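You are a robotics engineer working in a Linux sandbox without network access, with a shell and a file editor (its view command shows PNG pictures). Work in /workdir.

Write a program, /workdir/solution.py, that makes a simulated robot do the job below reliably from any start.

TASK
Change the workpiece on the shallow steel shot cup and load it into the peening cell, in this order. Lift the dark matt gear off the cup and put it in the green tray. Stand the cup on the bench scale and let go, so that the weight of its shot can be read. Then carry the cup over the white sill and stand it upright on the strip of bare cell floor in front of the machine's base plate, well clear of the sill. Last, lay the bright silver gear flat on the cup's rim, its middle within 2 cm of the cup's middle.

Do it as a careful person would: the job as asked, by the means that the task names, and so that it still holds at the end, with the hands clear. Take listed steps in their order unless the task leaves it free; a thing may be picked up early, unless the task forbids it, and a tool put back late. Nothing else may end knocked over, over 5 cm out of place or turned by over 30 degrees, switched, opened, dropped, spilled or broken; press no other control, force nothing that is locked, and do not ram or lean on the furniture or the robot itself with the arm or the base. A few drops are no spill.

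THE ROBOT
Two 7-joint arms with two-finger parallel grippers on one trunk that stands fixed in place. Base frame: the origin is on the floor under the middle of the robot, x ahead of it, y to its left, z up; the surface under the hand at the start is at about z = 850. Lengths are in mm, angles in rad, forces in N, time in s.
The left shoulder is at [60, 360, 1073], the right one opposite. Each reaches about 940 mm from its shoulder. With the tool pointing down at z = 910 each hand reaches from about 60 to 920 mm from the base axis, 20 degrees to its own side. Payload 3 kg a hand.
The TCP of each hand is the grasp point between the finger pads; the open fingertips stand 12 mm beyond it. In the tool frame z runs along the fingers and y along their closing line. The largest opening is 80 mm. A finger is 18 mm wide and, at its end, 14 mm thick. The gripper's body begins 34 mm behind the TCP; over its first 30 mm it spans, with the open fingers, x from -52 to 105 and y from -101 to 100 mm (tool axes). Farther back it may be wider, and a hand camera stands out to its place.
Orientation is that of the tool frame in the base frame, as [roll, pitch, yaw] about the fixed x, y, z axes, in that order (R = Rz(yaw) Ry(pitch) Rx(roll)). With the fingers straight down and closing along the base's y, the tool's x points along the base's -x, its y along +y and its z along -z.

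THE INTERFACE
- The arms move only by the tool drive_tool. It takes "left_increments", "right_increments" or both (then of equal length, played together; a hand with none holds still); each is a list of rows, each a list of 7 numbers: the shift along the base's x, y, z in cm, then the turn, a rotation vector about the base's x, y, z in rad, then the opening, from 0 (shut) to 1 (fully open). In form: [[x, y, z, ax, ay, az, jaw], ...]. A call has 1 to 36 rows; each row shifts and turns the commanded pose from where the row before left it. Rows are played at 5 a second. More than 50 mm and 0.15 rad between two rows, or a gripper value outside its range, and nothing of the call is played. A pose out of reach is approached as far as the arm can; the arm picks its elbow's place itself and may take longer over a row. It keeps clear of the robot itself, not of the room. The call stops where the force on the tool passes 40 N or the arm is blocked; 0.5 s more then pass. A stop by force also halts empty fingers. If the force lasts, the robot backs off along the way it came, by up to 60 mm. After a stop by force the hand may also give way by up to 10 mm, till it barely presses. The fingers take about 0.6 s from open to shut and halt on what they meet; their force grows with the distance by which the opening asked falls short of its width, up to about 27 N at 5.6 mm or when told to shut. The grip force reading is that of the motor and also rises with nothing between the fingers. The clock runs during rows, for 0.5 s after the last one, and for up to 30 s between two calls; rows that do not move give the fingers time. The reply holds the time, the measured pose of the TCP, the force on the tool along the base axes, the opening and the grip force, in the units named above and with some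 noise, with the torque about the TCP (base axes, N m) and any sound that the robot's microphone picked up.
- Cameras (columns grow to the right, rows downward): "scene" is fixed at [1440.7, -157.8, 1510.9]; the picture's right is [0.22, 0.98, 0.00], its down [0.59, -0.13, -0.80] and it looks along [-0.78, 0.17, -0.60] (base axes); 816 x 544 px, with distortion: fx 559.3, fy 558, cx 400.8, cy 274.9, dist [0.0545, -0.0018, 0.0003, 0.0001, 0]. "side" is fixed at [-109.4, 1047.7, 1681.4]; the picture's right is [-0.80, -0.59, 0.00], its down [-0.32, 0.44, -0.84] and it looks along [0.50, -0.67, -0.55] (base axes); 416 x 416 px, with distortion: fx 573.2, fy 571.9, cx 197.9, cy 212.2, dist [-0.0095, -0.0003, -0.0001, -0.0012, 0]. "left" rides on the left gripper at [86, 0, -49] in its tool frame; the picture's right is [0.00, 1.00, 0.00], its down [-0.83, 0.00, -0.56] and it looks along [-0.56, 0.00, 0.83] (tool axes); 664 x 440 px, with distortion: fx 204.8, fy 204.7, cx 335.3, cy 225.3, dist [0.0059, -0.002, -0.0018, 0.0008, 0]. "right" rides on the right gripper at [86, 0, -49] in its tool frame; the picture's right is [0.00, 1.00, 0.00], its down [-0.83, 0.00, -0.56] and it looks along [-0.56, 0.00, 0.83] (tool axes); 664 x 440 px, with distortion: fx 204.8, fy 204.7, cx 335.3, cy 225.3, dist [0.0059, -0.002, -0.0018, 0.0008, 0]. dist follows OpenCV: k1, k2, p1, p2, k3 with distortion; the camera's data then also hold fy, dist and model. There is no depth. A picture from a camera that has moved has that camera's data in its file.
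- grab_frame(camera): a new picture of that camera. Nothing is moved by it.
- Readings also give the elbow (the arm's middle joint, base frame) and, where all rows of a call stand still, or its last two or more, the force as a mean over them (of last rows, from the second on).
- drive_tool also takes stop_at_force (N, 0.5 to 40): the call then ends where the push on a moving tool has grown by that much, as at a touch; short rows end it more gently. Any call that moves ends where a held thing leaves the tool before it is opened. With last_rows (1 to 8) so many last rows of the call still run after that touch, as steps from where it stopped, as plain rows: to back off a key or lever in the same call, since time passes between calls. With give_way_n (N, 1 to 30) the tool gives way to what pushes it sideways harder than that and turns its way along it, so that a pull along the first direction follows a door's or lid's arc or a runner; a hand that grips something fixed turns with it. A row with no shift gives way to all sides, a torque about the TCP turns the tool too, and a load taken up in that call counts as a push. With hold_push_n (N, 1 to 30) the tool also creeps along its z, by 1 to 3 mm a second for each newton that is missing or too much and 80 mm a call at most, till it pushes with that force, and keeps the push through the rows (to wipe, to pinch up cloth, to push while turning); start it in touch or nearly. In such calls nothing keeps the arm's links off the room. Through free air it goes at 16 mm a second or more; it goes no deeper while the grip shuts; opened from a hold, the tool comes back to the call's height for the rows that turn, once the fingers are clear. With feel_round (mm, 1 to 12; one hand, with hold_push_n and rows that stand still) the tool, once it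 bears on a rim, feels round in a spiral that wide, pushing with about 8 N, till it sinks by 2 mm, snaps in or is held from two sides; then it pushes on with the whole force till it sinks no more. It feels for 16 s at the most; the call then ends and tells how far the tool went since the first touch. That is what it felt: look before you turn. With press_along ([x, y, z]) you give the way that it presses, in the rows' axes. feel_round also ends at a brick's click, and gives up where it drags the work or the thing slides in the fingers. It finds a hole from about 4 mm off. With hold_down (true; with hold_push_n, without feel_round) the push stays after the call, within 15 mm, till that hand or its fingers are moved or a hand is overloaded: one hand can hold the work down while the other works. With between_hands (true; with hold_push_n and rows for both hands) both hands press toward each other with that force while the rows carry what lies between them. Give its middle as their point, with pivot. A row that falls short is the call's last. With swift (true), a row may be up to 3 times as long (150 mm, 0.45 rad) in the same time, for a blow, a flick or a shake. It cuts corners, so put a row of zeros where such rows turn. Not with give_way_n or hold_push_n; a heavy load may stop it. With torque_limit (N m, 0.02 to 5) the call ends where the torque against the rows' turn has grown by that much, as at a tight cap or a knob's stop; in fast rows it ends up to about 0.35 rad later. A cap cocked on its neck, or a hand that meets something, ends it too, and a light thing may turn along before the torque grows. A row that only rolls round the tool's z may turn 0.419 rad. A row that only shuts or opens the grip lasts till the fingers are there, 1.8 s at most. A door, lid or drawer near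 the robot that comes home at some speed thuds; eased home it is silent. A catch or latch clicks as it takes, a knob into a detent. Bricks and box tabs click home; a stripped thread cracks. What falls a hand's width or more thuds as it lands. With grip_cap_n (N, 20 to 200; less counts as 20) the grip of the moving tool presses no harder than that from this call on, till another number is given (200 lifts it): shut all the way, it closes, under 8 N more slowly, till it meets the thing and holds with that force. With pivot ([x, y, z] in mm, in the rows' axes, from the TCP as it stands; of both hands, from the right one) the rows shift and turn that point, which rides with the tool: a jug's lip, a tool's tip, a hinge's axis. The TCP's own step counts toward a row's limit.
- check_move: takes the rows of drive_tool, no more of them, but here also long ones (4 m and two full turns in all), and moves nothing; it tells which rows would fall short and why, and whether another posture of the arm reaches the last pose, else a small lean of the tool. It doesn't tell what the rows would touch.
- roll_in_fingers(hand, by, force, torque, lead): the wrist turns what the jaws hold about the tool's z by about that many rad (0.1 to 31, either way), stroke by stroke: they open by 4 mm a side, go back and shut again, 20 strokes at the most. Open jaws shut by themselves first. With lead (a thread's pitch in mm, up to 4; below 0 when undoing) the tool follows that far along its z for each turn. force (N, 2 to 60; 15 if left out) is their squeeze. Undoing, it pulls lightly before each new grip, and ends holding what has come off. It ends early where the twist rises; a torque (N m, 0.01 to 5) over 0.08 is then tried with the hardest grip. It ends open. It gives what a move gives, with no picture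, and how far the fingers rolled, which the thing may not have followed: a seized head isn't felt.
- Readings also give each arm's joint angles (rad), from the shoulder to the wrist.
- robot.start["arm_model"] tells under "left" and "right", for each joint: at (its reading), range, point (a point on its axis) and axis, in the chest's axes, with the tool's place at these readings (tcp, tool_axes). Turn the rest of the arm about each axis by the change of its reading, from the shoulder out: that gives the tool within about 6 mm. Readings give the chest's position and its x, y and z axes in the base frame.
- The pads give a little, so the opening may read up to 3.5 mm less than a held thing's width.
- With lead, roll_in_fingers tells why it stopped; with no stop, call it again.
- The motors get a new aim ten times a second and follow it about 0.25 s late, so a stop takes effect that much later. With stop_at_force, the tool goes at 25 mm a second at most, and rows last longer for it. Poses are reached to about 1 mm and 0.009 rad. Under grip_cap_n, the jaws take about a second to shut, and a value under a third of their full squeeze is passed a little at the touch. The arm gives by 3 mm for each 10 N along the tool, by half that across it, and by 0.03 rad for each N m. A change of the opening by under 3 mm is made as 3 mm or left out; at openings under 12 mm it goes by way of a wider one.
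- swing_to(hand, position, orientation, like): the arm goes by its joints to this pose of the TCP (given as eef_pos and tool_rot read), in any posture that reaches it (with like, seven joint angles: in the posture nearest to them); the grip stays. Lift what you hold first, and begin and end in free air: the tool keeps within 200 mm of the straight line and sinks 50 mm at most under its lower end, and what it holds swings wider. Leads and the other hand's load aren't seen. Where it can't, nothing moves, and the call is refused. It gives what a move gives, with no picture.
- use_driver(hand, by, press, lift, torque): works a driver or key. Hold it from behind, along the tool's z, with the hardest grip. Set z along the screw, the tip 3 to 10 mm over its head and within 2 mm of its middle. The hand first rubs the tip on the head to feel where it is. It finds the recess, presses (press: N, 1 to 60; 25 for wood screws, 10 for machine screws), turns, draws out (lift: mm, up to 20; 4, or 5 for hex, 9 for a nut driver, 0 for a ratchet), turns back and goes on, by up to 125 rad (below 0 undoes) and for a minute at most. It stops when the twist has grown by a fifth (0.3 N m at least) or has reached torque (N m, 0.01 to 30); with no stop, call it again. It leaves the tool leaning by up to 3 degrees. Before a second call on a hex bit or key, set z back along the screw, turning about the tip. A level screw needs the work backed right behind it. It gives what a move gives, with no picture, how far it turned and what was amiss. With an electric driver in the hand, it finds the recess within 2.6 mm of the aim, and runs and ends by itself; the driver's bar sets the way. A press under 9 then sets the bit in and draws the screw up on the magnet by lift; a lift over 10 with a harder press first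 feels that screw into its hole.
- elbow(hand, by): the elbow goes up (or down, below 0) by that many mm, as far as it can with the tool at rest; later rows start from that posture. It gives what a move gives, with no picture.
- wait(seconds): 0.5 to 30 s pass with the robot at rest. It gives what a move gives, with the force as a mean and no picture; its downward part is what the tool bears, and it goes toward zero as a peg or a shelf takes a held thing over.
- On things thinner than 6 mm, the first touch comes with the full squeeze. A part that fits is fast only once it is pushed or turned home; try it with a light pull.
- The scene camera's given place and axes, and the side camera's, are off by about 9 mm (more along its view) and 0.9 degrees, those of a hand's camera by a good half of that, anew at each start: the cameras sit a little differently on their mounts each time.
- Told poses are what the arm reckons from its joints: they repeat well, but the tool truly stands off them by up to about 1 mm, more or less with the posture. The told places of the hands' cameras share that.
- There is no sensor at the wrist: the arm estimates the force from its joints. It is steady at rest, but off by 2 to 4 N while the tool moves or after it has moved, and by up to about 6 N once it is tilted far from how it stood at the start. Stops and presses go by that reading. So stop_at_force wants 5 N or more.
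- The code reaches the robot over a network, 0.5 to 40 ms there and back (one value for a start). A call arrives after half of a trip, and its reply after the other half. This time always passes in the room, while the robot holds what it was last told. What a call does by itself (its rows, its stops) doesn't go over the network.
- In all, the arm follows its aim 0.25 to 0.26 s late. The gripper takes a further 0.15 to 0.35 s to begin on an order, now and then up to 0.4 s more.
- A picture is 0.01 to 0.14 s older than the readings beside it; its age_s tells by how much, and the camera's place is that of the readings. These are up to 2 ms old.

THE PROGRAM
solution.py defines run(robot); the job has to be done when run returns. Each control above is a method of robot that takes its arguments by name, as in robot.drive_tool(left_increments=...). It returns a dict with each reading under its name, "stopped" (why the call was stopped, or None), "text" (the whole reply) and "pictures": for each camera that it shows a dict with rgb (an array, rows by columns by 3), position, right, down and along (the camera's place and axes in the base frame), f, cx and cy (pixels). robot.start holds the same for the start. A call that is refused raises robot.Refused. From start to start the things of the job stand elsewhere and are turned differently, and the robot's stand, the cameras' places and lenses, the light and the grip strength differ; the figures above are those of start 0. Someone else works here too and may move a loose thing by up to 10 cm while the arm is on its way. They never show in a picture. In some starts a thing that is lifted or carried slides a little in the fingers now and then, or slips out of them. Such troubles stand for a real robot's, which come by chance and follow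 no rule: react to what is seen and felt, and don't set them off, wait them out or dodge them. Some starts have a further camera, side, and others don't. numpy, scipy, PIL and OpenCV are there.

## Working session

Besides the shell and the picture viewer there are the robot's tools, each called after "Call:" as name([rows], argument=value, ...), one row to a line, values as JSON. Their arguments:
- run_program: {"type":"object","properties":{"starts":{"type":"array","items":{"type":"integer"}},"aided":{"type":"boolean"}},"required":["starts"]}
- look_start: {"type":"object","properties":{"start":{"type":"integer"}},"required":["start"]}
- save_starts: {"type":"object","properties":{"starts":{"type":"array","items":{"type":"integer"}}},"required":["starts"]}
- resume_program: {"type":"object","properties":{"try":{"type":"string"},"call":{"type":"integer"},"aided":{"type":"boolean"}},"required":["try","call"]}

Start 0 reads:
clock: 0.0
left_eef_pos: [559.6, 227.7, 1110.3]
left_tool_rot: [3.141, 0.0, -3.141]
left_ft_force: [0.0, 0.0, 0.0]
left_moment: [0.0, 0.0, 0.0]
left_grip_width: 80.0
left_finger_force: 0.0
left_joint angles: [0.14, -0.12, 0.115, 2.107, 0.014, 1.157, 0.248]
left_elbow: [101.0, 345.0, 1397.0]
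right_eef_pos: [463.4, -220.5, 1070.7]
right_tool_rot: [-3.141, 0.0, -3.14]
right_ft_force: [0.0, 0.0, 0.0]
right_moment: [0.0, 0.0, 0.0]
right_grip_width: 80.0
right_finger_force: 0.1
right_joint angles: [0.199, -0.367, 0.126, 2.456, 0.052, 1.049, 0.29]
right_elbow: [22.0, -356.9, 1397.0]
chest position: [0.0, -0.1, 1073.1]
chest axes: [[1.0, 0.0, 0.0], [0.0, 1.0, 0.0], [0.0, 0.0, 1.0]]
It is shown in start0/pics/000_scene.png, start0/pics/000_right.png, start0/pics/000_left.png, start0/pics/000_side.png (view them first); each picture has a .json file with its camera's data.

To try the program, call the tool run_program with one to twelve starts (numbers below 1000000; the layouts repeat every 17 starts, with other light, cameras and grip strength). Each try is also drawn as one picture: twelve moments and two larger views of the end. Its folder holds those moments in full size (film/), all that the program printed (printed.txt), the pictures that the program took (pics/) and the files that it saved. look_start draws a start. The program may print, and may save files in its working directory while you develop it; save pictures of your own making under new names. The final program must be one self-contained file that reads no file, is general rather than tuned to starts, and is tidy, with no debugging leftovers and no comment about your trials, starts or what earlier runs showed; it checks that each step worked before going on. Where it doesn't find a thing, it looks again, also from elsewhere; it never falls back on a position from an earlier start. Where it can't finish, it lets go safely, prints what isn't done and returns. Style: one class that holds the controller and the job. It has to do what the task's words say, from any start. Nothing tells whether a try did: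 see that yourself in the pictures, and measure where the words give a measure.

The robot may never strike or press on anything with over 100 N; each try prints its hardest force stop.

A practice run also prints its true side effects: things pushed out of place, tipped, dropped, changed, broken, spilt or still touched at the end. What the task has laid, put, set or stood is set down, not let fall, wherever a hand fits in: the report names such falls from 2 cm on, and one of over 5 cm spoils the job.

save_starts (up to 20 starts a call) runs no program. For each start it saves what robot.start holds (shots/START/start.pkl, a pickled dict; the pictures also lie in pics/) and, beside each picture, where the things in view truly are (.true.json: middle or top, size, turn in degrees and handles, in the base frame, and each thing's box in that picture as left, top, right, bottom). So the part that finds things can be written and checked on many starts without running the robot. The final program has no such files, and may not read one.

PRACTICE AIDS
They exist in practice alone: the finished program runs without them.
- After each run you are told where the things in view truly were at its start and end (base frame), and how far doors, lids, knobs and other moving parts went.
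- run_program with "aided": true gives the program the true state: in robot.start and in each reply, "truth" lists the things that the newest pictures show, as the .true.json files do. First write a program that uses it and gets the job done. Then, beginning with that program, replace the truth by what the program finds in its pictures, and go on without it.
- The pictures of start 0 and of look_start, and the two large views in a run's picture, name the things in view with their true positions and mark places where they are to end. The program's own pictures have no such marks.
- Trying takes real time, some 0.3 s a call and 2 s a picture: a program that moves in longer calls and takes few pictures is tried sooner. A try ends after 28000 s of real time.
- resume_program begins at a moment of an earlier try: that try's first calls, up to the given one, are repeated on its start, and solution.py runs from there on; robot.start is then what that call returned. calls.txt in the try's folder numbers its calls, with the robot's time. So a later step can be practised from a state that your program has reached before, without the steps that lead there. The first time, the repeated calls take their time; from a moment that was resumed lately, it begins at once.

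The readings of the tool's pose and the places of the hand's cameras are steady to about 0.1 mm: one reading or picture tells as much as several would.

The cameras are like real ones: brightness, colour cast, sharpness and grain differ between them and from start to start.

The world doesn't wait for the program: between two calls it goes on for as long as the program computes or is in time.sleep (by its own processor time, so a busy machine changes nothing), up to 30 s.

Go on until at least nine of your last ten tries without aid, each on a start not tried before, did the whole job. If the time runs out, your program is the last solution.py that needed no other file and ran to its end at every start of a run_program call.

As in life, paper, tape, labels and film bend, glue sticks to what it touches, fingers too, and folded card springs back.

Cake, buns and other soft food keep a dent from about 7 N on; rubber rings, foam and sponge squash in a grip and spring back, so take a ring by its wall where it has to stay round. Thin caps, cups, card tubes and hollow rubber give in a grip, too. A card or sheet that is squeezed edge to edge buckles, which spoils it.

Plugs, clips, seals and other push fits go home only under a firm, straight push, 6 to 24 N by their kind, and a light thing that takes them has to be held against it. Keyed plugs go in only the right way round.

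```bash
cd /workdir; ls -laR . | head -50; cat start0/pics/*.json; nproc; free -g; python3 -c "import cv2, numpy, scipy; print(cv2.__version__, numpy.__version__, scipy.__version__)"
```

```text
.:
total 16
drwxr-xr-x  4 agent agent 4096 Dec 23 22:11 .
drwxr-xr-x 22 root  root  4096 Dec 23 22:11 ..
drwxr-xr-x  2 agent agent 4096 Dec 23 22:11 pics
drwxr-xr-x  3 agent agent 4096 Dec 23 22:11 start0

./pics:
total 8
drwxr-xr-x 2 agent agent 4096 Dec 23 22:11 .
drwxr-xr-x 4 agent agent 4096 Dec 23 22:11 ..

./start0:
total 12
drwxr-xr-x 3 agent agent 4096 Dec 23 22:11 .
drwxr-xr-x 4 agent agent 4096 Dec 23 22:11 ..
drwxr-xr-x 2 agent agent 4096 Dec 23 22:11 pics

./start0/pics:
total 1704
drwxr-xr-x 2 agent agent   4096 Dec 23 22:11 .
drwxr-xr-x 3 agent agent   4096 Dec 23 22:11 ..
-rw-r--r-- 1 agent agent    270 Jan  1  1970 000_left.json
-rw-r--r-- 1 agent agent 385376 Jan  1  1970 000_left.png
-rw-r--r-- 1 agent agent    271 Jan  1  1970 000_right.json
-rw-r--r-- 1 agent agent 385594 Jan  1  1970 000_right.png
-rw-r--r-- 1 agent agent    272 Jan  1  1970 000_scene.json
-rw-r--r-- 1 agent agent 634525 Jan  1  1970 000_scene.png
-rw-r--r-- 1 agent agent    280 Jan  1  1970 000_side.json
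-rw-r--r-- 1 agent agent 306624 Jan  1  1970 000_side.png
{"position": [472.9, 228.3, 1159.2], "right": [-0.0011, 1.0, 0.0004], "down": [0.8277, 0.0007, 0.5611], "along": [0.5611, 0.001, -0.8277], "f": 204.8, "cx": 335.3, "cy": 225.3, "fy": 204.7, "dist": [0.0059, -0.002, -0.0018, 0.0008, 0], "model": "radial", "age_s": 0.047}{"position": [377.1, -220.7, 1119.8], "right": [-0.0027, 1.0, -0.0004], "down": [0.827, 0.0025, 0.5622], "along": [0.5622, 0.0012, -0.827], "f": 204.8, "cx": 335.3, "cy": 225.3, "fy": 204.7, "dist": [0.0059, -0.002, -0.0018, 0.0008, 0], "model": "radial", "age_s": 0.027}{"position": [1440.7, -157.8, 1510.9], "right": [0.2196, 0.9756, 0.0], "down": [0.5892, -0.1326, -0.797], "along": [-0.7775, 0.175, -0.604], "f": 559.3, "cx": 400.8, "cy": 274.9, "fy": 558.0, "dist": [0.0545, -0.0018, 0.0003, 0.0001, 0], "model": "radial", "age_s": 0.086}{"position": [-109.4, 1047.7, 1681.4], "right": [-0.8047, -0.5936, 0.0], "down": [-0.3242, 0.4395, -0.8377], "along": [0.4973, -0.6741, -0.5462], "f": 573.2, "cx": 197.9, "cy": 212.2, "fy": 571.9, "dist": [-0.0095, -0.0003, -0.0001, -0.0012, 0], "model": "radial", "age_s": 0.065}2
               total        used        free      shared  buff/cache   available
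Mem:               3           0           3           0           0           3
Swap:              0           0           0
4.12.0 2.3.5 1.16.1
```

View /workdir/start0/pics/000_scene.png

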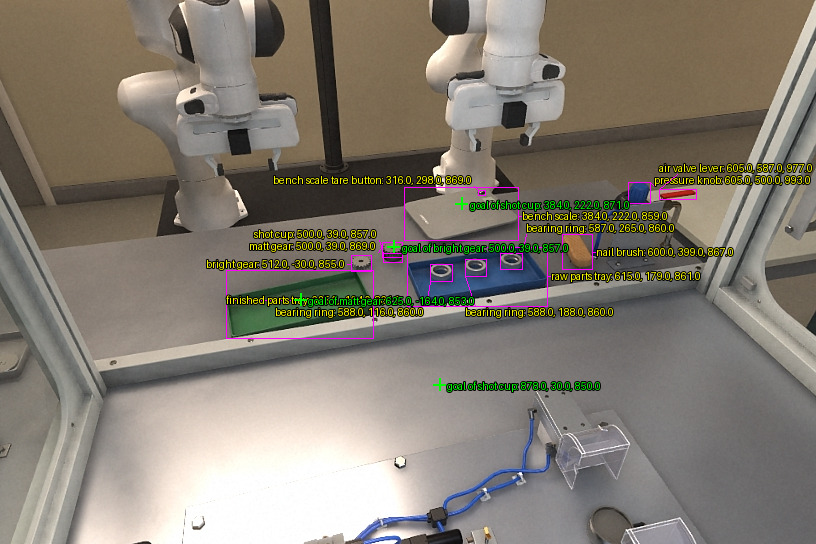

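View /workdir/start0/pics/000_right.png

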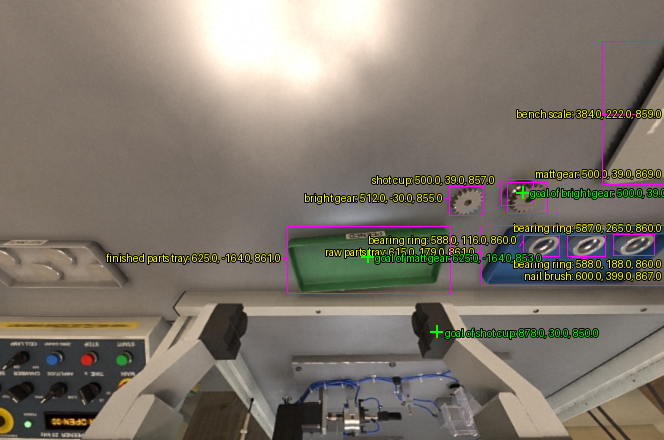

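View /workdir/start0/pics/000_left.png

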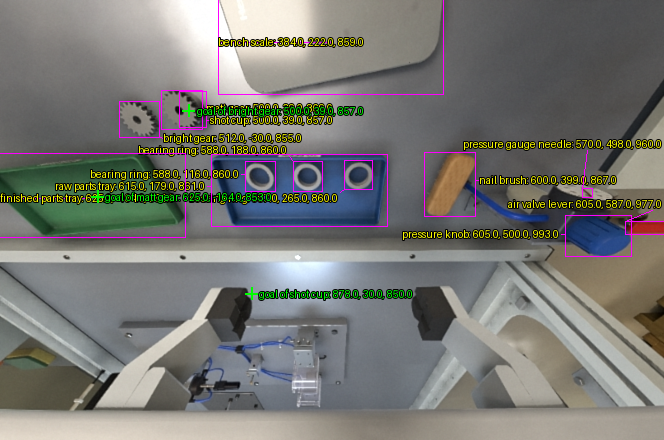

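View /workdir/start0/pics/000_side.png

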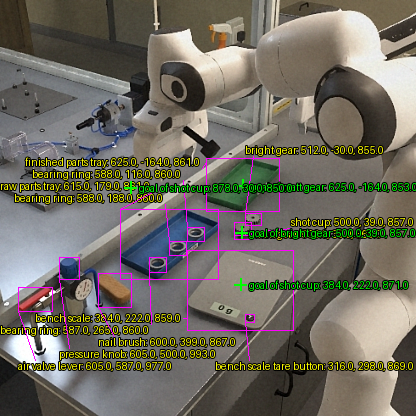

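Call:
save_starts(starts=[0,1,2,3,4,5,6,7,8,9,10,11,12,13,14,15,16,17,18,19])

```text
shots/0: start.pkl, pics/000_scene.true.json, pics/000_right.true.json, pics/000_left.true.json, pics/000_side.true.json
shots/1: start.pkl, pics/000_scene.true.json, pics/000_right.true.json, pics/000_left.true.json, pics/000_side.true.json
shots/2: start.pkl, pics/000_scene.true.json, pics/000_right.true.json, pics/000_left.true.json, pics/000_side.true.json
shots/3: start.pkl, pics/000_scene.true.json, pics/000_right.true.json, pics/000_left.true.json, pics/000_side.true.json
shots/4: start.pkl, pics/000_scene.true.json, pics/000_right.true.json, pics/000_left.true.json, pics/000_side.true.json
shots/5: start.pkl, pics/000_scene.true.json, pics/000_right.true.json, pics/000_left.true.json, pics/000_side.true.json
shots/6: start.pkl, pics/000_scene.true.json, pics/000_right.true.json, pics/000_left.true.json, pics/000_side.true.json
shots/7: start.pkl, pics/000_scene.true.json, pics/000_right.true.json, pics/000_left.true.json, pics/000_side.true.json
shots/8: start.pkl, pics/000_scene.true.json, pics/000_right.true.json, pics/000_left.true.json, pics/000_side.true.json
shots/9: start.pkl, pics/000_scene.true.json, pics/000_right.true.json, pics/000_left.true.json, pics/000_side.true.json
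shots/10: start.pkl, pics/000_scene.true.json, pics/000_right.true.json, pics/000_left.true.json, pics/000_side.true.json
shots/11: start.pkl, pics/000_scene.true.json, pics/000_right.true.json, pics/000_left.true.json, pics/000_side.true.json
shots/12: start.pkl, pics/000_scene.true.json, pics/000_right.true.json, pics/000_left.true.json, pics/000_side.true.json
shots/13: start.pkl, pics/000_scene.true.json, pics/000_right.true.json, pics/000_left.true.json, pics/000_side.true.json
shots/14: start.pkl, pics/000_scene.true.json, pics/000_right.true.json, pics/000_left.true.json, pics/000_side.true.json
shots/15: start.pkl, pics/000_scene.true.json, pics/000_right.true.json, pics/000_left.true.json, pics/000_side.true.json
shots/16: start.pkl, pics/000_scene.true.json, pics/000_right.true.json, pics/000_left.true.json, pics/000_side.true.json
shots/17: start.pkl, pics/000_scene.true.json, pics/000_right.true.json, pics/000_left.true.json, pics/000_side.true.json
shots/18: start.pkl, pics/000_scene.true.json, pics/000_right.true.json, pics/000_left.true.json, pics/000_side.true.json
shots/19: start.pkl, pics/000_scene.true.json, pics/000_right.true.json, pics/000_left.true.json, pics/000_side.true.json
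```

```bash
cd /workdir; ls shots/0 shots/0/pics; cat shots/0/pics/000_scene.true.json; echo; python3 -c "
import pickle
d=pickle.load(open('shots/0/start.pkl','rb'))
for k,v in d.items():
    if k=='pictures':
        for c,p in v.items(): print(c,{a:(b if a!='rgb' else b.shape) for a,b in p.items()})
    else: print(k,':',v)
"
```

```text
shots/0:
pics
start.pkl

shots/0/pics:
000_left.json
000_left.png
000_left.true.json
000_right.json
000_right.png
000_right.true.json
000_scene.json
000_scene.png
000_scene.true.json
000_side.json
000_side.png
000_side.true.json
{"time_s": 0.0, "things": [{"name": "matt gear", "centre": [500.0, 39.0, 869.0], "size": [41.0, 41.0, 10.0], "yaw": -90.0, "tilt": 0, "foot_top_z": [864.0, 874.0], "box": [382, 242, 402, 257]}, {"name": "finished parts tray", "top": [625.0, -164.0, 853.0], "size": [234.0, 99.0], "yaw": -84.0}, {"name": "shot cup", "centre": [500.0, 39.0, 857.0], "size": [40.0, 40.0, 14.0], "yaw": -90.0, "tilt": 0, "foot_top_z": [850.0, 864.0], "box": [383, 253, 402, 262]}, {"name": "bench scale", "centre": [384.0, 222.0, 859.0], "size": [170.0, 220.0, 18.0], "yaw": -171.0, "tilt": 0, "foot_top_z": [850.0, 868.0], "box": [404, 187, 518, 240]}, {"name": "cell floor", "top": [878.0, 30.0, 850.0], "size": [800.0, 184.0], "yaw": -90.0}, {"name": "bright gear", "centre": [512.0, -30.0, 855.0], "size": [41.0, 41.0, 10.0], "yaw": -26.0, "tilt": 0, "foot_top_z": [850.0, 860.0], "box": [351, 255, 371, 271]}, {"name": "bearing ring", "centre": [587.0, 265.0, 860.0], "size": [42.0, 42.0, 12.0], "yaw": -90.0, "tilt": 0, "foot_top_z": [854.0, 866.0], "box": [500, 253, 522, 269]}, {"name": "bearing ring", "centre": [588.0, 188.0, 860.0], "size": [42.0, 42.0, 12.0], "yaw": -81.0, "tilt": 0, "foot_top_z": [854.0, 866.0], "box": [465, 259, 486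, 276]}, {"name": "raw parts tray", "centre": [615.0, 179.0, 861.0], "size": [250.0, 115.0, 22.0], "yaw": -90.0, "tilt": 0, "foot_top_z": [850.0, 872.0], "box": [407, 247, 547, 306]}, {"name": "bearing ring", "centre": [588.0, 116.0, 860.0], "size": [42.0, 42.0, 12.0], "yaw": -72.0, "tilt": 0, "foot_top_z": [854.0, 866.0], "box": [430, 264, 452, 281]}, {"name": "finished parts tray", "centre": [625.0, -164.0, 861.0], "size": [250.0, 115.0, 22.0], "yaw": -84.0, "tilt": 0, "foot_top_z": [850.0, 872.0], "box": [226, 270, 373, 338]}, {"name": "nail brush", "centre": [600.0, 399.0, 867.0], "size": [95.0, 36.0, 34.0], "yaw": -10.0, "tilt": 0, "foot_top_z": [850.0, 884.0], "box": [562, 234, 592, 269]}, {"name": "pressure knob", "centre": [605.0, 500.0, 993.0], "handles": [[605.0, 500.0, 996.0]], "moves": "turns", "axis": [0.0, 0.0, -1.0], "pivot": [605.0, 500.0, 990.0], "now": 240.0, "shut_open": [0.0, 320.0], "box": [628, 182, 650, 203]}, {"name": "pressure gauge needle", "centre": [570.0, 498.0, 960.0], "moves": "turns", "axis": [1.0, 0.0, 0.0], "pivot": [570.0, 500.0, 956.0], "now": 162.0, "shut_open": [0.0, 270.0]}, {"name": "bench scale tare button", "centre": [316.0, 298.0, 869.0], "handles": [[316.0, 298.0, 871.0]], "moves": "slides", "axis": [0.0, 0.0, -1.0], "now": -0.0, "shut_open": [0.0, 2.0], "box": [478, 190, 485, 195]}, {"name": "air valve lever", "centre": [605.0, 587.0, 977.0], "handles": [[605.0, 602.0, 977.0]], "moves": "turns", "axis": [0.0, 0.0, -1.0], "pivot": [605.0, 560.0, 977.0], "now": 90.0, "shut_open": [0.0, 90.0], "box": [659, 189, 696, 199]}]}
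stopped : None
text : clock: 0.0
left_eef_pos: [559.6, 227.7, 1110.3]
left_tool_rot: [3.141, 0.0, -3.141]
left_ft_force: [0.0, 0.0, 0.0]
left_moment: [0.0, 0.0, 0.0]
left_grip_width: 80.0
left_finger_force: 0.0
left_joint angles: [0.14, -0.12, 0.115, 2.107, 0.014, 1.157, 0.248]
left_elbow: [101.0, 345.0, 1397.0]
right_eef_pos: [463.4, -220.5, 1070.7]
right_tool_rot: [-3.141, 0.0, -3.14]
right_ft_force: [0.0, 0.0, 0.0]
right_moment: [0.0, 0.0, 0.0]
right_grip_width: 80.0
right_finger_force: 0.1
right_joint angles: [0.199, -0.367, 0.126, 2.456, 0.052, 1.049, 0.29]
right_elbow: [22.0, -356.9, 1397.0]
chest position: [0.0, -0.1, 1073.1]
chest axes: [[1.0, 0.0, 0.0], [0.0, 1.0, 0.0], [0.0, 0.0, 1.0]]
clock : 0.0
left_eef_pos : [559.6, 227.7, 1110.3]
left_tool_rot : [3.141, 0.0, -3.141]
left_ft_force : [0.0, 0.0, 0.0]
left_moment : [0.0, 0.0, 0.0]
left_grip_width : 80.0
left_finger_force : 0.0
left_joint angles : [0.14, -0.12, 0.115, 2.107, 0.014, 1.157, 0.248]
left_elbow : [101.0, 345.0, 1397.0]
right_eef_pos : [463.4, -220.5, 1070.7]
right_tool_rot : [-3.141, 0.0, -3.14]
right_ft_force : [0.0, 0.0, 0.0]
right_moment : [0.0, 0.0, 0.0]
right_grip_width : 80.0
right_finger_force : 0.1
right_joint angles : [0.199, -0.367, 0.126, 2.456, 0.052, 1.049, 0.29]
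right_elbow : [22.0, -356.9, 1397.0]
chest position : [0.0, -0.1, 1073.1]
chest axes : [[1.0, 0.0, 0.0], [0.0, 1.0, 0.0], [0.0, 0.0, 1.0]]
scene {'position': array([1440.7, -157.8, 1510.9]), 'right': array([0.2196, 0.9756, 0.    ]), 'down': array([ 0.5892, -0.1326, -0.797 ]), 'along': array([-0.7775,  0.175 , -0.604 ]), 'f': 559.3, 'cx': 400.8, 'cy': 274.9, 'fy': 558.0, 'dist': array([ 0.0545, -0.0018,  0.0003,  0.0001,  0.    ]), 'model': 'radial', 'age_s': 0.086, 'rgb': (544, 816, 3)}
right {'position': array([ 377.1, -220.7, 1119.8]), 'right': array([-2.7e-03,  1.0e+00, -4.0e-04]), 'down': array([0.827 , 0.0025, 0.5622]), 'along': array([ 0.5622,  0.0012, -0.827 ]), 'f': 204.8, 'cx': 335.3, 'cy': 225.3, 'fy': 204.7, 'dist': array([ 0.0059, -0.002 , -0.0018,  0.0008,  0.    ]), 'model': 'radial', 'age_s': 0.027, 'rgb': (440, 664, 3)}
left {'position': array([ 472.9,  228.3, 1159.2]), 'right': array([-1.1e-03,  1.0e+00,  4.0e-04]), 'down': array([8.277e-01, 7.000e-04, 5.611e-01]), 'along': array([ 0.5611,  0.001 , -0.8277]), 'f': 204.8, 'cx': 335.3, 'cy': 225.3, 'fy': 204.7, 'dist': array([ 0.0059, -0.002 , -0.0018,  0.0008,  0.    ]), 'model': 'radial', 'age_s': 0.047, 'rgb': (440, 664, 3)}
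side {'position': array([-109.4, 1047.7, 1681.4]), 'right': array([-0.8047, -0.5936,  0.    ]), 'down': array([-0.3242,  0.4395, -0.8377]), 'along': array([ 0.4973, -0.6741, -0.5462]), 'f': 573.2, 'cx': 197.9, 'cy': 212.2, 'fy': 571.9, 'dist': array([-0.0095, -0.0003, -0.0001, -0.0012,  0.    ]), 'model': 'radial', 'age_s': 0.065, 'rgb': (416, 416, 3)}
arm_model : {'left': {'at': [0.13875, -0.12095, 0.11572, 2.10591, 0.01449, 1.15646, 0.24836], 'range': [[-2.86234, 2.86234], [-1.72788, 1.72788], [-2.86234, 2.86234], [0.10472, 3.03687], [-2.86234, 2.86234], [-0.57596, 3.12414], [-3.64774, 2.07694]], 'point': [[60.0, 360.0, 0.0], [60.0, 360.0, 0.0], [22.2, 365.3, 313.7], [101.5, 344.6, 323.6], [474.1, 249.2, 244.3], [474.1, 249.2, 244.3], [559.4, 227.7, 137.3]], 'axis': [[0.0, 0.0, -1.0], [0.1383, 0.9904, 0.0], [0.1196, -0.0167, -0.9927], [0.2508, 0.9679, 0.0139], [-0.8873, 0.2242, 0.403], [0.2452, 0.9695, 0.0006], [0.0003, -0.0007, 1.0]], 'slides': [False, False, False, False, False, False, False], 'tcp': [559.4, 227.7, 37.3], 'tool_axes': [[-1.0, -0.0007, 0.0003], [-0.0007, 1.0, 0.0007], [-0.0003, 0.0007, -1.0]]}, 'right': {'at': [0.19932, -0.366, 0.12601, 2.45655, 0.05149, 1.04842, 0.28903], 'range': [[-2.86234, 2.86234], [-1.72788, 1.72788], [-2.86234, 2.86234], [0.10472, 3.03687], [-2.86234, 2.86234], [-0.57596, 3.12414], [-3.64774, 2.07694]], 'point': [[60.0, -360.0, 0.0], [60.0, -360.0, 0.0], [-50.9, -382.4, 295.1], [22.0, -357.1, 324.4], [379.0, -245.7, 204.4], [379.0, -245.7, 204.4], [463.4, -220.4, 97.5]], 'axis': [[0.0, 0.0, 1.0], [-0.198, 0.9802, 0.0], [-0.3508, -0.0709, 0.9338], [-0.3113, 0.9492, -0.045], [0.8305, 0.2488, -0.4984], [-0.2871, 0.9579, -0.0003], [0.0007, -0.0001, -1.0]], 'slides': [False, False, False, False, False, False, False], 'tcp': [463.5,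 -220.4, -2.5], 'tool_axes': [[-1.0, -0.0022, -0.0007], [-0.0022, 1.0, -0.0001], [0.0007, -0.0001, -1.0]]}}
```

```bash
cd /workdir; cat > summ.py <<'E'
import pickle,json,glob,sys,os
for s in sorted(int(x) for x in os.listdir('shots')):
    d=pickle.load(open(f'shots/{s}/start.pkl','rb'))
    print('== start',s,list(d['pictures']), 'L',d['left_eef_pos'],'R',d['right_eef_pos'],'chest',d['chest position'], 'scene',d['pictures']['scene']['position'], d['pictures']['scene']['f'], d['pictures']['left']['f'])
    seen={}
    for f in glob.glob(f'shots/{s}/pics/*.true.json'):
        for t in json.load(open(f))['things']:
            key=(t['name'],tuple(t.get('centre',t.get('top'))))
            seen[key]=t
    for k,t in sorted(seen.items()):
        if k[0] in ('pressure gauge needle','air valve lever','bearing ring'): continue
        print('   ',k[0],k[1],t.get('size'),t.get('yaw'))
E
python3 summ.py
```

```text
== start 0 ['scene', 'right', 'left', 'side'] L [559.6, 227.7, 1110.3] R [463.4, -220.5, 1070.7] chest [0.0, -0.1, 1073.1] scene [1440.7 -157.8 1510.9] 559.3 204.8
    bench scale (384.0, 222.0, 859.0) [170.0, 220.0, 18.0] -171.0
    bench scale tare button (316.0, 298.0, 869.0) None None
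    bright gear (512.0, -30.0, 855.0) [41.0, 41.0, 10.0] -26.0
    cell floor (878.0, 30.0, 850.0) [800.0, 184.0] -90.0
    finished parts tray (625.0, -164.0, 853.0) [234.0, 99.0] -84.0
    finished parts tray (625.0, -164.0, 861.0) [250.0, 115.0, 22.0] -84.0
    matt gear (500.0, 39.0, 869.0) [41.0, 41.0, 10.0] -90.0
    nail brush (600.0, 399.0, 867.0) [95.0, 36.0, 34.0] -10.0
    pressure knob (605.0, 500.0, 993.0) None None
    raw parts tray (615.0, 179.0, 861.0) [250.0, 115.0, 22.0] -90.0
    shot cup (500.0, 39.0, 857.0) [40.0, 40.0, 14.0] -90.0
== start 1 ['scene', 'right', 'left', 'side'] L [663.1, 220.3, 1103.8] R [482.2, -329.9, 1157.7] chest [0.1, -0.0, 1073.0] scene [1659.3 -174.1 1754.2] 724.0 204.8
    bench scale (359.0, 134.0, 859.0) [170.0, 220.0, 18.0] -162.0
    bench scale tare button (280.0, 199.0, 869.0) None None
    bright gear (291.0, -323.0, 855.0) [41.0, 41.0, 10.0] 137.0
    cell floor (828.0, -20.0, 850.0) [800.0, 184.0] -90.0
    finished parts tray (379.0, -175.0, 853.0) [234.0, 99.0] -155.0
    finished parts tray (379.0, -175.0, 861.0) [250.0, 115.0, 22.0] -155.0
    matt gear (450.0, -32.0, 869.0) [41.0, 41.0, 10.0] -90.0
    nail brush (550.0, 328.0, 867.0) [95.0, 36.0, 34.0] -10.0
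    near chamber shell (1009.0, 105.0, 937.0) None None
    pressure knob (555.0, 450.0, 993.0) None None
    raw parts tray (565.0, 108.0, 861.0) [250.0, 115.0, 22.0] -90.0
    shot cup (450.0, -32.0, 857.0) [40.0, 40.0, 14.0] -90.0
== start 2 ['scene', 'right', 'left', 'side'] L [661.3, 112.4, 1083.9] R [449.3, -265.9, 1079.6] chest [-0.0, 0.0, 1073.0] scene [ 237.7 1054.7 1836.5] 724.0 204.8
    bench scale (397.0, 102.0, 859.0) [170.0, 220.0, 18.0] 165.0
    bench scale tare button (366.0, 199.0, 869.0) None None
    bright gear (477.0, -210.0, 855.0) [41.0, 41.0, 10.0] 180.0
    cell floor (878.0, 30.0, 850.0) [800.0, 184.0] -90.0
    finished parts tray (525.0, -331.0, 853.0) [234.0, 99.0] -13.0
    finished parts tray (525.0, -331.0, 861.0) [250.0, 115.0, 22.0] -13.0
    matt gear (500.0, -112.0, 869.0) [41.0, 41.0, 10.0] -90.0
    nail brush (600.0, 248.0, 867.0) [95.0, 36.0, 34.0] -10.0
    near chamber shell (1059.0, 155.0, 937.0) None None
    pressure knob (605.0, 500.0, 993.0) None None
    raw parts tray (615.0, 28.0, 861.0) [250.0, 115.0, 22.0] -90.0
    shot cup (500.0, -112.0, 857.0) [40.0, 40.0, 14.0] -90.0
== start 3 ['scene', 'right', 'left', 'side'] L [615.9, 30.0, 1121.9] R [434.5, -348.5, 1051.0] chest [0.1, -0.1, 1073.1] scene [ 366.5  797.8 1516.9] 619.3 204.8
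    bench scale (401.0, 149.0, 859.0) [170.0, 220.0, 18.0] 115.0
    bench scale tare button (455.0, 235.0, 869.0) None None
    bright gear (338.0, -292.0, 855.0) [41.0, 41.0, 10.0] 85.0
    cell floor (878.0, 30.0, 850.0) [800.0, 184.0] -90.0
    finished parts tray (515.0, -469.0, 853.0) [234.0, 99.0] 156.0
    finished parts tray (515.0, -469.0, 861.0) [250.0, 115.0, 22.0] 156.0
    matt gear (500.0, -204.0, 869.0) [41.0, 41.0, 10.0] -90.0
    nail brush (600.0, 156.0, 867.0) [95.0, 36.0, 34.0] -10.0
    raw parts tray (615.0, -64.0, 861.0) [250.0, 115.0, 22.0] -90.0
    shot cup (500.0, -204.0, 857.0) [40.0, 40.0, 14.0] -90.0
    test disc (617.0, -685.0, 856.0) [42.0, 41.0, 5.0] -93.0
    test disc (653.0, -636.0, 856.0) [42.0, 41.0, 5.0] -105.0
== start 4 ['scene', 'right', 'left', 'side'] L [598.6, -30.9, 1106.0] R [374.6, -557.5, 1059.9] chest [-0.1, 0.0, 1072.9] scene [ 477.7  755.7 1486.1] 551.9 204.8
    bench scale (368.0, -120.0, 859.0) [170.0, 220.0, 18.0] -98.0
    bright gear (444.0, -598.0, 855.0) [41.0, 41.0, 10.0] -66.0
    cell floor (828.0, -20.0, 850.0) [800.0, 184.0] -90.0
    finished parts tray (468.0, -485.0, 853.0) [234.0, 99.0] -174.0
    finished parts tray (468.0, -485.0, 861.0) [250.0, 115.0, 22.0] -174.0
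    matt gear (450.0, -289.0, 869.0) [41.0, 41.0, 10.0] -90.0
    nail brush (550.0, 71.0, 867.0) [95.0, 36.0, 34.0] -10.0
    raw parts tray (565.0, -149.0, 861.0) [250.0, 115.0, 22.0] -90.0
    shot cup (450.0, -289.0, 857.0) [40.0, 40.0, 14.0] -90.0
    test disc (567.0, -735.0, 856.0) [42.0, 41.0, 5.0] -93.0
    test disc (603.0, -784.0, 856.0) [42.0, 41.0, 5.0] -81.0
    test disc (603.0, -686.0, 856.0) [42.0, 41.0, 5.0] -105.0
    test disc tray (585.0, -760.0, 859.0) [210.0, 100.0, 18.0] -90.0
== start 5 ['scene', 'right', 'left', 'side'] L [533.8, 243.9, 1085.8] R [604.4, -268.6, 1049.7] chest [-0.1, -0.2, 1073.1] scene [ 363.8 1085.5 1273.9] 724.0 204.8
    bench scale (328.0, 207.0, 859.0) [170.0, 220.0, 18.0] 8.0
    bench scale tare button (394.0, 129.0, 869.0) None None
    bright gear (306.0, -205.0, 855.0) [41.0, 41.0, 10.0] 27.0
    cell floor (828.0, 80.0, 850.0) [800.0, 184.0] -90.0
    finished parts tray (460.0, -161.0, 853.0) [234.0, 99.0] 68.0
    finished parts tray (460.0, -161.0, 861.0) [250.0, 115.0, 22.0] 68.0
    matt gear (398.0, 10.0, 869.0) [41.0, 41.0, 10.0] -90.0
    nail brush (498.0, 370.0, 867.0) [95.0, 36.0, 34.0] -10.0
    pressure knob (555.0, 550.0, 993.0) None None
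    raw parts tray (513.0, 150.0, 861.0) [250.0, 115.0, 22.0] -90.0
    shot cup (398.0, 10.0, 857.0) [40.0, 40.0, 14.0] -90.0
    test disc (603.0, -586.0, 856.0) [42.0, 41.0, 5.0] -105.0
== start 6 ['scene', 'right', 'left', 'side'] L [431.9, 297.6, 1091.2] R [595.8, -29.3, 1114.7] chest [-0.0, -0.1, 1073.1] scene [1080.9  762.2 1809.1] 443.9 204.8
    bench scale (355.0, 327.0, 859.0) [170.0, 220.0, 18.0] -83.0
    bench scale tare button (277.0, 262.0, 869.0) None None
    bright gear (332.0, -165.0, 855.0) [41.0, 41.0, 10.0] -60.0
    cell floor (828.0, 380.0, 850.0) [800.0, 184.0] -90.0
    finished parts tray (494.0, 52.0, 853.0) [234.0, 99.0] -5.0
    finished parts tray (494.0, 52.0, 861.0) [250.0, 115.0, 22.0] -5.0
    main switch (841.0, -295.0, 961.0) None None
    matt gear (450.0, 156.0, 869.0) [41.0, 41.0, 10.0] -90.0
    nail brush (550.0, 516.0, 867.0) [95.0, 36.0, 34.0] -10.0
    raw parts tray (565.0, 296.0, 861.0) [250.0, 115.0, 22.0] -90.0
    shot cup (450.0, 156.0, 857.0) [40.0, 40.0, 14.0] -90.0
    start button (783.0, -295.0, 925.0) None None
    test disc (603.0, -286.0, 856.0) [42.0, 41.0, 5.0] -105.0
== start 7 ['scene', 'right', 'left', 'side'] L [598.5, 180.2, 1123.2] R [538.4, -343.2, 1071.8] chest [-0.0, -0.0, 1073.0] scene [1299.8  355.9 1520.4] 619.2 204.8
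    bench scale (369.0, 189.0, 859.0) [170.0, 220.0, 18.0] 173.0
    bright gear (461.0, -185.0, 855.0) [41.0, 41.0, 10.0] -54.0
    cell floor (828.0, 80.0, 850.0) [800.0, 184.0] -90.0
    finished parts tray (536.0, -396.0, 853.0) [234.0, 99.0] -124.0
    finished parts tray (536.0, -396.0, 861.0) [250.0, 115.0, 22.0] -124.0
    matt gear (450.0, -44.0, 869.0) [41.0, 41.0, 10.0] -90.0
    nail brush (550.0, 316.0, 867.0) [95.0, 36.0, 34.0] -10.0
    raw parts tray (565.0, 96.0, 861.0) [250.0, 115.0, 22.0] -90.0
    shot cup (450.0, -44.0, 857.0) [40.0, 40.0, 14.0] -90.0
    start button (783.0, -595.0, 925.0) None None
    test disc (567.0, -635.0, 856.0) [42.0, 41.0, 5.0] -93.0
    test disc (603.0, -586.0, 856.0) [42.0, 41.0, 5.0] -105.0
    test disc tray (585.0, -660.0, 859.0) [210.0, 100.0, 18.0] -90.0
== start 8 ['scene', 'right', 'left', 'side'] L [407.1, 54.5, 1068.2] R [593.6, -362.4, 1055.8] chest [0.0, -0.1, 1073.0] scene [1085.1  403.4 1688.2] 494.8 204.8
    bench scale (356.0, 183.0, 859.0) [170.0, 220.0, 18.0] 103.0
    bench scale tare button (428.0, 256.0, 869.0) None None
    bright gear (326.0, -316.0, 855.0) [41.0, 41.0, 10.0] 1.0
    cell floor (828.0, 30.0, 850.0) [800.0, 184.0] -90.0
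    finished parts tray (536.0, -379.0, 853.0) [234.0, 99.0] 95.0
    finished parts tray (536.0, -379.0, 861.0) [250.0, 115.0, 22.0] 95.0
    matt gear (450.0, -100.0, 869.0) [41.0, 41.0, 10.0] -90.0
    nail brush (550.0, 260.0, 867.0) [95.0, 36.0, 34.0] -10.0
    raw parts tray (565.0, 40.0, 861.0) [250.0, 115.0, 22.0] -90.0
    shot cup (450.0, -100.0, 857.0) [40.0, 40.0, 14.0] -90.0
    start button (783.0, -645.0, 925.0) None None
    test disc (567.0, -685.0, 856.0) [42.0, 41.0, 5.0] -93.0
    test disc (603.0, -636.0, 856.0) [42.0, 41.0, 5.0] -105.0
== start 9 ['scene', 'right', 'left', 'side'] L [629.0, 254.1, 1141.1] R [469.4, -300.2, 1102.7] chest [0.0, -0.1, 1073.1] scene [1640.5  330.3 1743.4] 724.0 204.8
    bench scale (386.0, 130.0, 859.0) [170.0, 220.0, 18.0] 0.0
    bench scale tare button (441.0, 44.0, 869.0) None None
    bright gear (336.0, -55.0, 855.0) [41.0, 41.0, 10.0] -18.0
    cell floor (878.0, 30.0, 850.0) [800.0, 184.0] -90.0
    finished parts tray (380.0, -338.0, 853.0) [234.0, 99.0] -85.0
    finished parts tray (380.0, -338.0, 861.0) [250.0, 115.0, 22.0] -85.0
    matt gear (436.0, -40.0, 869.0) [41.0, 41.0, 10.0] -90.0
    nail brush (536.0, 320.0, 867.0) [95.0, 36.0, 34.0] -10.0
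    pressure knob (605.0, 500.0, 993.0) None None
    raw parts tray (551.0, 100.0, 861.0) [250.0, 115.0, 22.0] -90.0
    shot cup (436.0, -40.0, 857.0) [40.0, 40.0, 14.0] -90.0
== start 10 ['scene', 'right', 'left', 'side'] L [547.5, 114.7, 1152.8] R [583.2, -271.3, 1124.8] chest [0.0, 0.2, 1073.0] scene [ 334.8 -954.7 1399.1] 667.8 204.8
    bench scale (363.0, 158.0, 859.0) [170.0, 220.0, 18.0] 158.0
    bench scale tare button (344.0, 258.0, 869.0) None None
    bright gear (282.0, -78.0, 855.0) [41.0, 41.0, 10.0] 77.0
    cell floor (828.0, 30.0, 850.0) [800.0, 184.0] -90.0
    finished parts tray (406.0, -342.0, 853.0) [234.0, 99.0] -93.0
    finished parts tray (406.0, -342.0, 861.0) [250.0, 115.0, 22.0] -93.0
    matt gear (450.0, -82.0, 869.0) [41.0, 41.0, 10.0] -90.0
    nail brush (550.0, 278.0, 867.0) [95.0, 36.0, 34.0] -10.0
    pressure knob (555.0, 500.0, 993.0) None None
    raw parts tray (565.0, 58.0, 861.0) [250.0, 115.0, 22.0] -90.0
    shot cup (450.0, -82.0, 857.0) [40.0, 40.0, 14.0] -90.0
== start 11 ['scene', 'right', 'left', 'side'] L [485.4, 8.2, 1066.5] R [360.0, -393.7, 1079.0] chest [-0.1, -0.0, 1073.1] scene [1363.    28.4 1514.8] 649.9 204.8
    bench scale (375.0, -30.0, 859.0) [170.0, 220.0, 18.0] -174.0
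    bench scale tare button (311.0, 49.0, 869.0) None None
    bright gear (328.0, -361.0, 855.0) [41.0, 41.0, 10.0] 113.0
    cell floor (828.0, -20.0, 850.0) [800.0, 184.0] -90.0
    finished parts tray (521.0, -526.0, 853.0) [234.0, 99.0] 167.0
    finished parts tray (521.0, -526.0, 861.0) [250.0, 115.0, 22.0] 167.0
    matt gear (450.0, -245.0, 869.0) [41.0, 41.0, 10.0] -90.0
    nail brush (550.0, 115.0, 867.0) [95.0, 36.0, 34.0] -10.0
    raw parts tray (565.0, -105.0, 861.0) [250.0, 115.0, 22.0] -90.0
    shot cup (450.0, -245.0, 857.0) [40.0, 40.0, 14.0] -90.0
    test disc (603.0, -686.0, 856.0) [42.0, 41.0, 5.0] -105.0
== start 12 ['scene', 'right', 'left', 'side'] L [494.7, 204.1, 1089.5] R [519.4, -197.1, 1120.7] chest [0.1, 0.1, 1073.0] scene [1675.5  156.  1811.3] 724.0 204.8
    bench scale (389.0, 130.0, 859.0) [170.0, 220.0, 18.0] 0.0
    bench scale tare button (444.0, 44.0, 869.0) None None
    bright gear (358.0, -26.0, 855.0) [41.0, 41.0, 10.0] -53.0
    cell floor (878.0, 30.0, 850.0) [800.0, 184.0] -90.0
    finished parts tray (493.0, -219.0, 853.0) [234.0, 99.0] -119.0
    finished parts tray (493.0, -219.0, 861.0) [250.0, 115.0, 22.0] -119.0
    matt gear (439.0, -40.0, 869.0) [41.0, 41.0, 10.0] -90.0
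    nail brush (539.0, 320.0, 867.0) [95.0, 36.0, 34.0] -10.0
    pressure knob (605.0, 500.0, 993.0) None None
    raw parts tray (554.0, 100.0, 861.0) [250.0, 115.0, 22.0] -90.0
    shot cup (439.0, -40.0, 857.0) [40.0, 40.0, 14.0] -90.0
== start 13 ['scene', 'right', 'left', 'side'] L [665.3, 201.4, 1106.2] R [528.7, -379.6, 1086.3] chest [0.1, -0.0, 1072.8] scene [1250.9 -494.7 1655.7] 446.3 204.8
    bench scale (347.0, 285.0, 859.0) [170.0, 220.0, 18.0] -40.0
    bench scale tare button (333.0, 184.0, 869.0) None None
    bright gear (293.0, -118.0, 855.0) [41.0, 41.0, 10.0] 172.0
    cell floor (828.0, -120.0, 850.0) [800.0, 184.0] -90.0
    finished parts tray (453.0, -272.0, 853.0) [234.0, 99.0] -121.0
    finished parts tray (453.0, -272.0, 861.0) [250.0, 115.0, 22.0] -121.0
    matt gear (450.0, -96.0, 869.0) [41.0, 41.0, 10.0] -90.0
    nail brush (550.0, 264.0, 867.0) [95.0, 36.0, 34.0] -10.0
    near chamber shell (1009.0, 5.0, 937.0) None None
    pressure knob (555.0, 350.0, 993.0) None None
    raw parts tray (565.0, 44.0, 861.0) [250.0, 115.0, 22.0] -90.0
    shot cup (450.0, -96.0, 857.0) [40.0, 40.0, 14.0] -90.0
== start 14 ['scene', 'right', 'left', 'side'] L [663.2, 111.9, 1063.4] R [479.7, -466.6, 1091.0] chest [-0.1, 0.1, 1072.9] scene [ 177.  1143.1 1461. ] 724.0 204.8
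    bench scale (402.0, 146.0, 859.0) [170.0, 220.0, 18.0] 156.0
    bench scale tare button (387.0, 247.0, 869.0) None None
    bright gear (479.0, -462.0, 855.0) [41.0, 41.0, 10.0] 121.0
    cell floor (878.0, -20.0, 850.0) [800.0, 184.0] -90.0
    finished parts tray (611.0, -387.0, 853.0) [234.0, 99.0] 82.0
    finished parts tray (611.0, -387.0, 861.0) [250.0, 115.0, 22.0] 82.0
    matt gear (500.0, -189.0, 869.0) [41.0, 41.0, 10.0] -90.0
    nail brush (600.0, 171.0, 867.0) [95.0, 36.0, 34.0] -10.0
    pressure knob (605.0, 450.0, 993.0) None None
    raw parts tray (615.0, -49.0, 861.0) [250.0, 115.0, 22.0] -90.0
    shot cup (500.0, -189.0, 857.0) [40.0, 40.0, 14.0] -90.0
    test disc (617.0, -735.0, 856.0) [42.0, 41.0, 5.0] -93.0
    test disc (653.0, -686.0, 856.0) [42.0, 41.0, 5.0] -105.0
== start 15 ['scene', 'right', 'left', 'side'] L [565.5, 273.5, 1102.2] R [464.6, -225.3, 1142.1] chest [-0.1, -0.1, 1073.1] scene [ 478.5 1187.3 1225.1] 724.0 204.8
    bench scale (449.0, 224.0, 859.0) [170.0, 220.0, 18.0] 156.0
    bench scale tare button (434.0, 325.0, 869.0) None None
    bright gear (376.0, -201.0, 855.0) [41.0, 41.0, 10.0] -83.0
    cell floor (928.0, 180.0, 850.0) [800.0, 184.0] -90.0
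    finished parts tray (621.0, -185.0, 853.0) [234.0, 99.0] 173.0
    finished parts tray (621.0, -185.0, 861.0) [250.0, 115.0, 22.0] 173.0
    matt gear (550.0, 7.0, 869.0) [41.0, 41.0, 10.0] -90.0
    nail brush (650.0, 367.0, 867.0) [95.0, 36.0, 34.0] -10.0
    pressure knob (655.0, 650.0, 993.0) None None
    raw parts tray (665.0, 147.0, 861.0) [250.0, 115.0, 22.0] -90.0
    shot cup (550.0, 7.0, 857.0) [40.0, 40.0, 14.0] -90.0
== start 16 ['scene', 'right', 'left', 'side'] L [631.0, 264.6, 1145.8] R [567.2, -280.0, 1097.1] chest [0.1, 0.2, 1072.9] scene [1300.9  339.7 1729.6] 631.7 204.8
    bench scale (412.0, 348.0, 859.0) [170.0, 220.0, 18.0] 154.0
    bench scale tare button (400.0, 449.0, 869.0) None None
    bright gear (371.0, 67.0, 855.0) [41.0, 41.0, 10.0] 145.0
    cell floor (878.0, -70.0, 850.0) [800.0, 184.0] -90.0
    finished parts tray (539.0, -301.0, 853.0) [234.0, 99.0] 139.0
    finished parts tray (539.0, -301.0, 861.0) [250.0, 115.0, 22.0] 139.0
    matt gear (500.0, -43.0, 869.0) [41.0, 41.0, 10.0] -90.0
    nail brush (600.0, 316.0, 867.0) [95.0, 36.0, 34.0] -10.0
    pressure knob (605.0, 400.0, 993.0) None None
    raw parts tray (615.0, 97.0, 861.0) [250.0, 115.0, 22.0] -90.0
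    shot cup (500.0, -43.0, 857.0) [40.0, 40.0, 14.0] -90.0
== start 17 ['scene', 'right', 'left', 'side'] L [515.4, 192.9, 1103.8] R [641.3, -250.6, 1137.8] chest [0.2, -0.1, 1073.0] scene [1289.1  404.4 1636.3] 630.0 204.8
    bench scale (384.0, 222.0, 859.0) [170.0, 220.0, 18.0] -171.0
    bench scale tare button (316.0, 298.0, 869.0) None None
    bright gear (512.0, -30.0, 855.0) [41.0, 41.0, 10.0] -26.0
    cell floor (878.0, 30.0, 850.0) [800.0, 184.0] -90.0
    finished parts tray (625.0, -164.0, 853.0) [234.0, 99.0] -84.0
    finished parts tray (625.0, -164.0, 861.0) [250.0, 115.0, 22.0] -84.0
    matt gear (500.0, 39.0, 869.0) [41.0, 41.0, 10.0] -90.0
    nail brush (600.0, 399.0, 867.0) [95.0, 36.0, 34.0] -10.0
    pressure knob (605.0, 500.0, 993.0) None None
    raw parts tray (615.0, 179.0, 861.0) [250.0, 115.0, 22.0] -90.0
    shot cup (500.0, 39.0, 857.0) [40.0, 40.0, 14.0] -90.0
== start 18 ['scene', 'right', 'left', 'side'] L [406.4, 57.5, 1099.7] R [457.7, -268.9, 1149.1] chest [0.1, -0.1, 1073.0] scene [ 262.   954.4 1336.9] 724.0 204.8
    bench scale (359.0, 134.0, 859.0) [170.0, 220.0, 18.0] -162.0
    bench scale tare button (280.0, 198.0, 869.0) None None
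    bright gear (291.0, -323.0, 855.0) [41.0, 41.0, 10.0] 136.0
    cell floor (828.0, -20.0, 850.0) [800.0, 184.0] -90.0
    finished parts tray (379.0, -175.0, 853.0) [234.0, 99.0] -155.0
    finished parts tray (379.0, -175.0, 861.0) [250.0, 115.0, 22.0] -155.0
    matt gear (450.0, -32.0, 869.0) [41.0, 41.0, 10.0] -90.0
    nail brush (550.0, 328.0, 867.0) [95.0, 36.0, 34.0] -10.0
    pressure knob (555.0, 450.0, 993.0) None None
    raw parts tray (565.0, 108.0, 861.0) [250.0, 115.0, 22.0] -90.0
    shot cup (450.0, -32.0, 857.0) [40.0, 40.0, 14.0] -90.0
== start 19 ['scene', 'right', 'left', 'side'] L [583.9, 178.2, 1118.2] R [537.7, -379.9, 1134.3] chest [0.1, 0.1, 1072.8] scene [1446.9 -114.8 1497.4] 583.7 204.8
    bench scale (397.0, 102.0, 859.0) [170.0, 220.0, 18.0] 165.0
    bench scale tare button (366.0, 199.0, 869.0) None None
    bright gear (477.0, -210.0, 855.0) [41.0, 41.0, 10.0] 180.0
    cell floor (878.0, 30.0, 850.0) [800.0, 184.0] -90.0
    finished parts tray (525.0, -331.0, 853.0) [234.0, 99.0] -13.0
    finished parts tray (525.0, -331.0, 861.0) [250.0, 115.0, 22.0] -13.0
    matt gear (500.0, -112.0, 869.0) [41.0, 41.0, 10.0] -90.0
    nail brush (600.0, 248.0, 867.0) [95.0, 36.0, 34.0] -10.0
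    pressure knob (605.0, 500.0, 993.0) None None
    raw parts tray (615.0, 28.0, 861.0) [250.0, 115.0, 22.0] -90.0
    shot cup (500.0, -112.0, 857.0) [40.0, 40.0, 14.0] -90.0
    test disc (653.0, -636.0, 856.0) [42.0, 41.0, 5.0] -105.0
```

```bash
cd /workdir; cat > mont.py <<'E'
import sys,cv2,numpy as np
out=sys.argv[1]; cols=int(sys.argv[2]); sc=float(sys.argv[3]); fs=sys.argv[4:]
ims=[]
for f in fs:
    im=cv2.imread(f); im=cv2.resize(im,None,fx=sc,fy=sc,interpolation=cv2.INTER_AREA if sc<1 else cv2.INTER_CUBIC)
    cv2.putText(im,f[-34:],(4,14),0,0.45,(0,255,255),1); ims.append(im)
h=max(i.shape[0] for i in ims); w=max(i.shape[1] for i in ims)
rows=(len(ims)+cols-1)//cols
M=np.zeros((rows*h,cols*w,3),np.uint8)
for k,i in enumerate(ims):
    M[(k//cols)*h:(k//cols)*h+i.shape[0],(k%cols)*w:(k%cols)*w+i.shape[1]]=i
cv2.imwrite(out,M)
E
mkdir -p v; python3 mont.py v/a.png 3 0.75 shots/{0,1,2,3,4,5,6,7,8}/pics/000_scene.png; python3 mont.py v/b.png 3 0.75 shots/{9,10,11,12,13,14,15,16,17}/pics/000_scene.png
```

```text
(no output)
```

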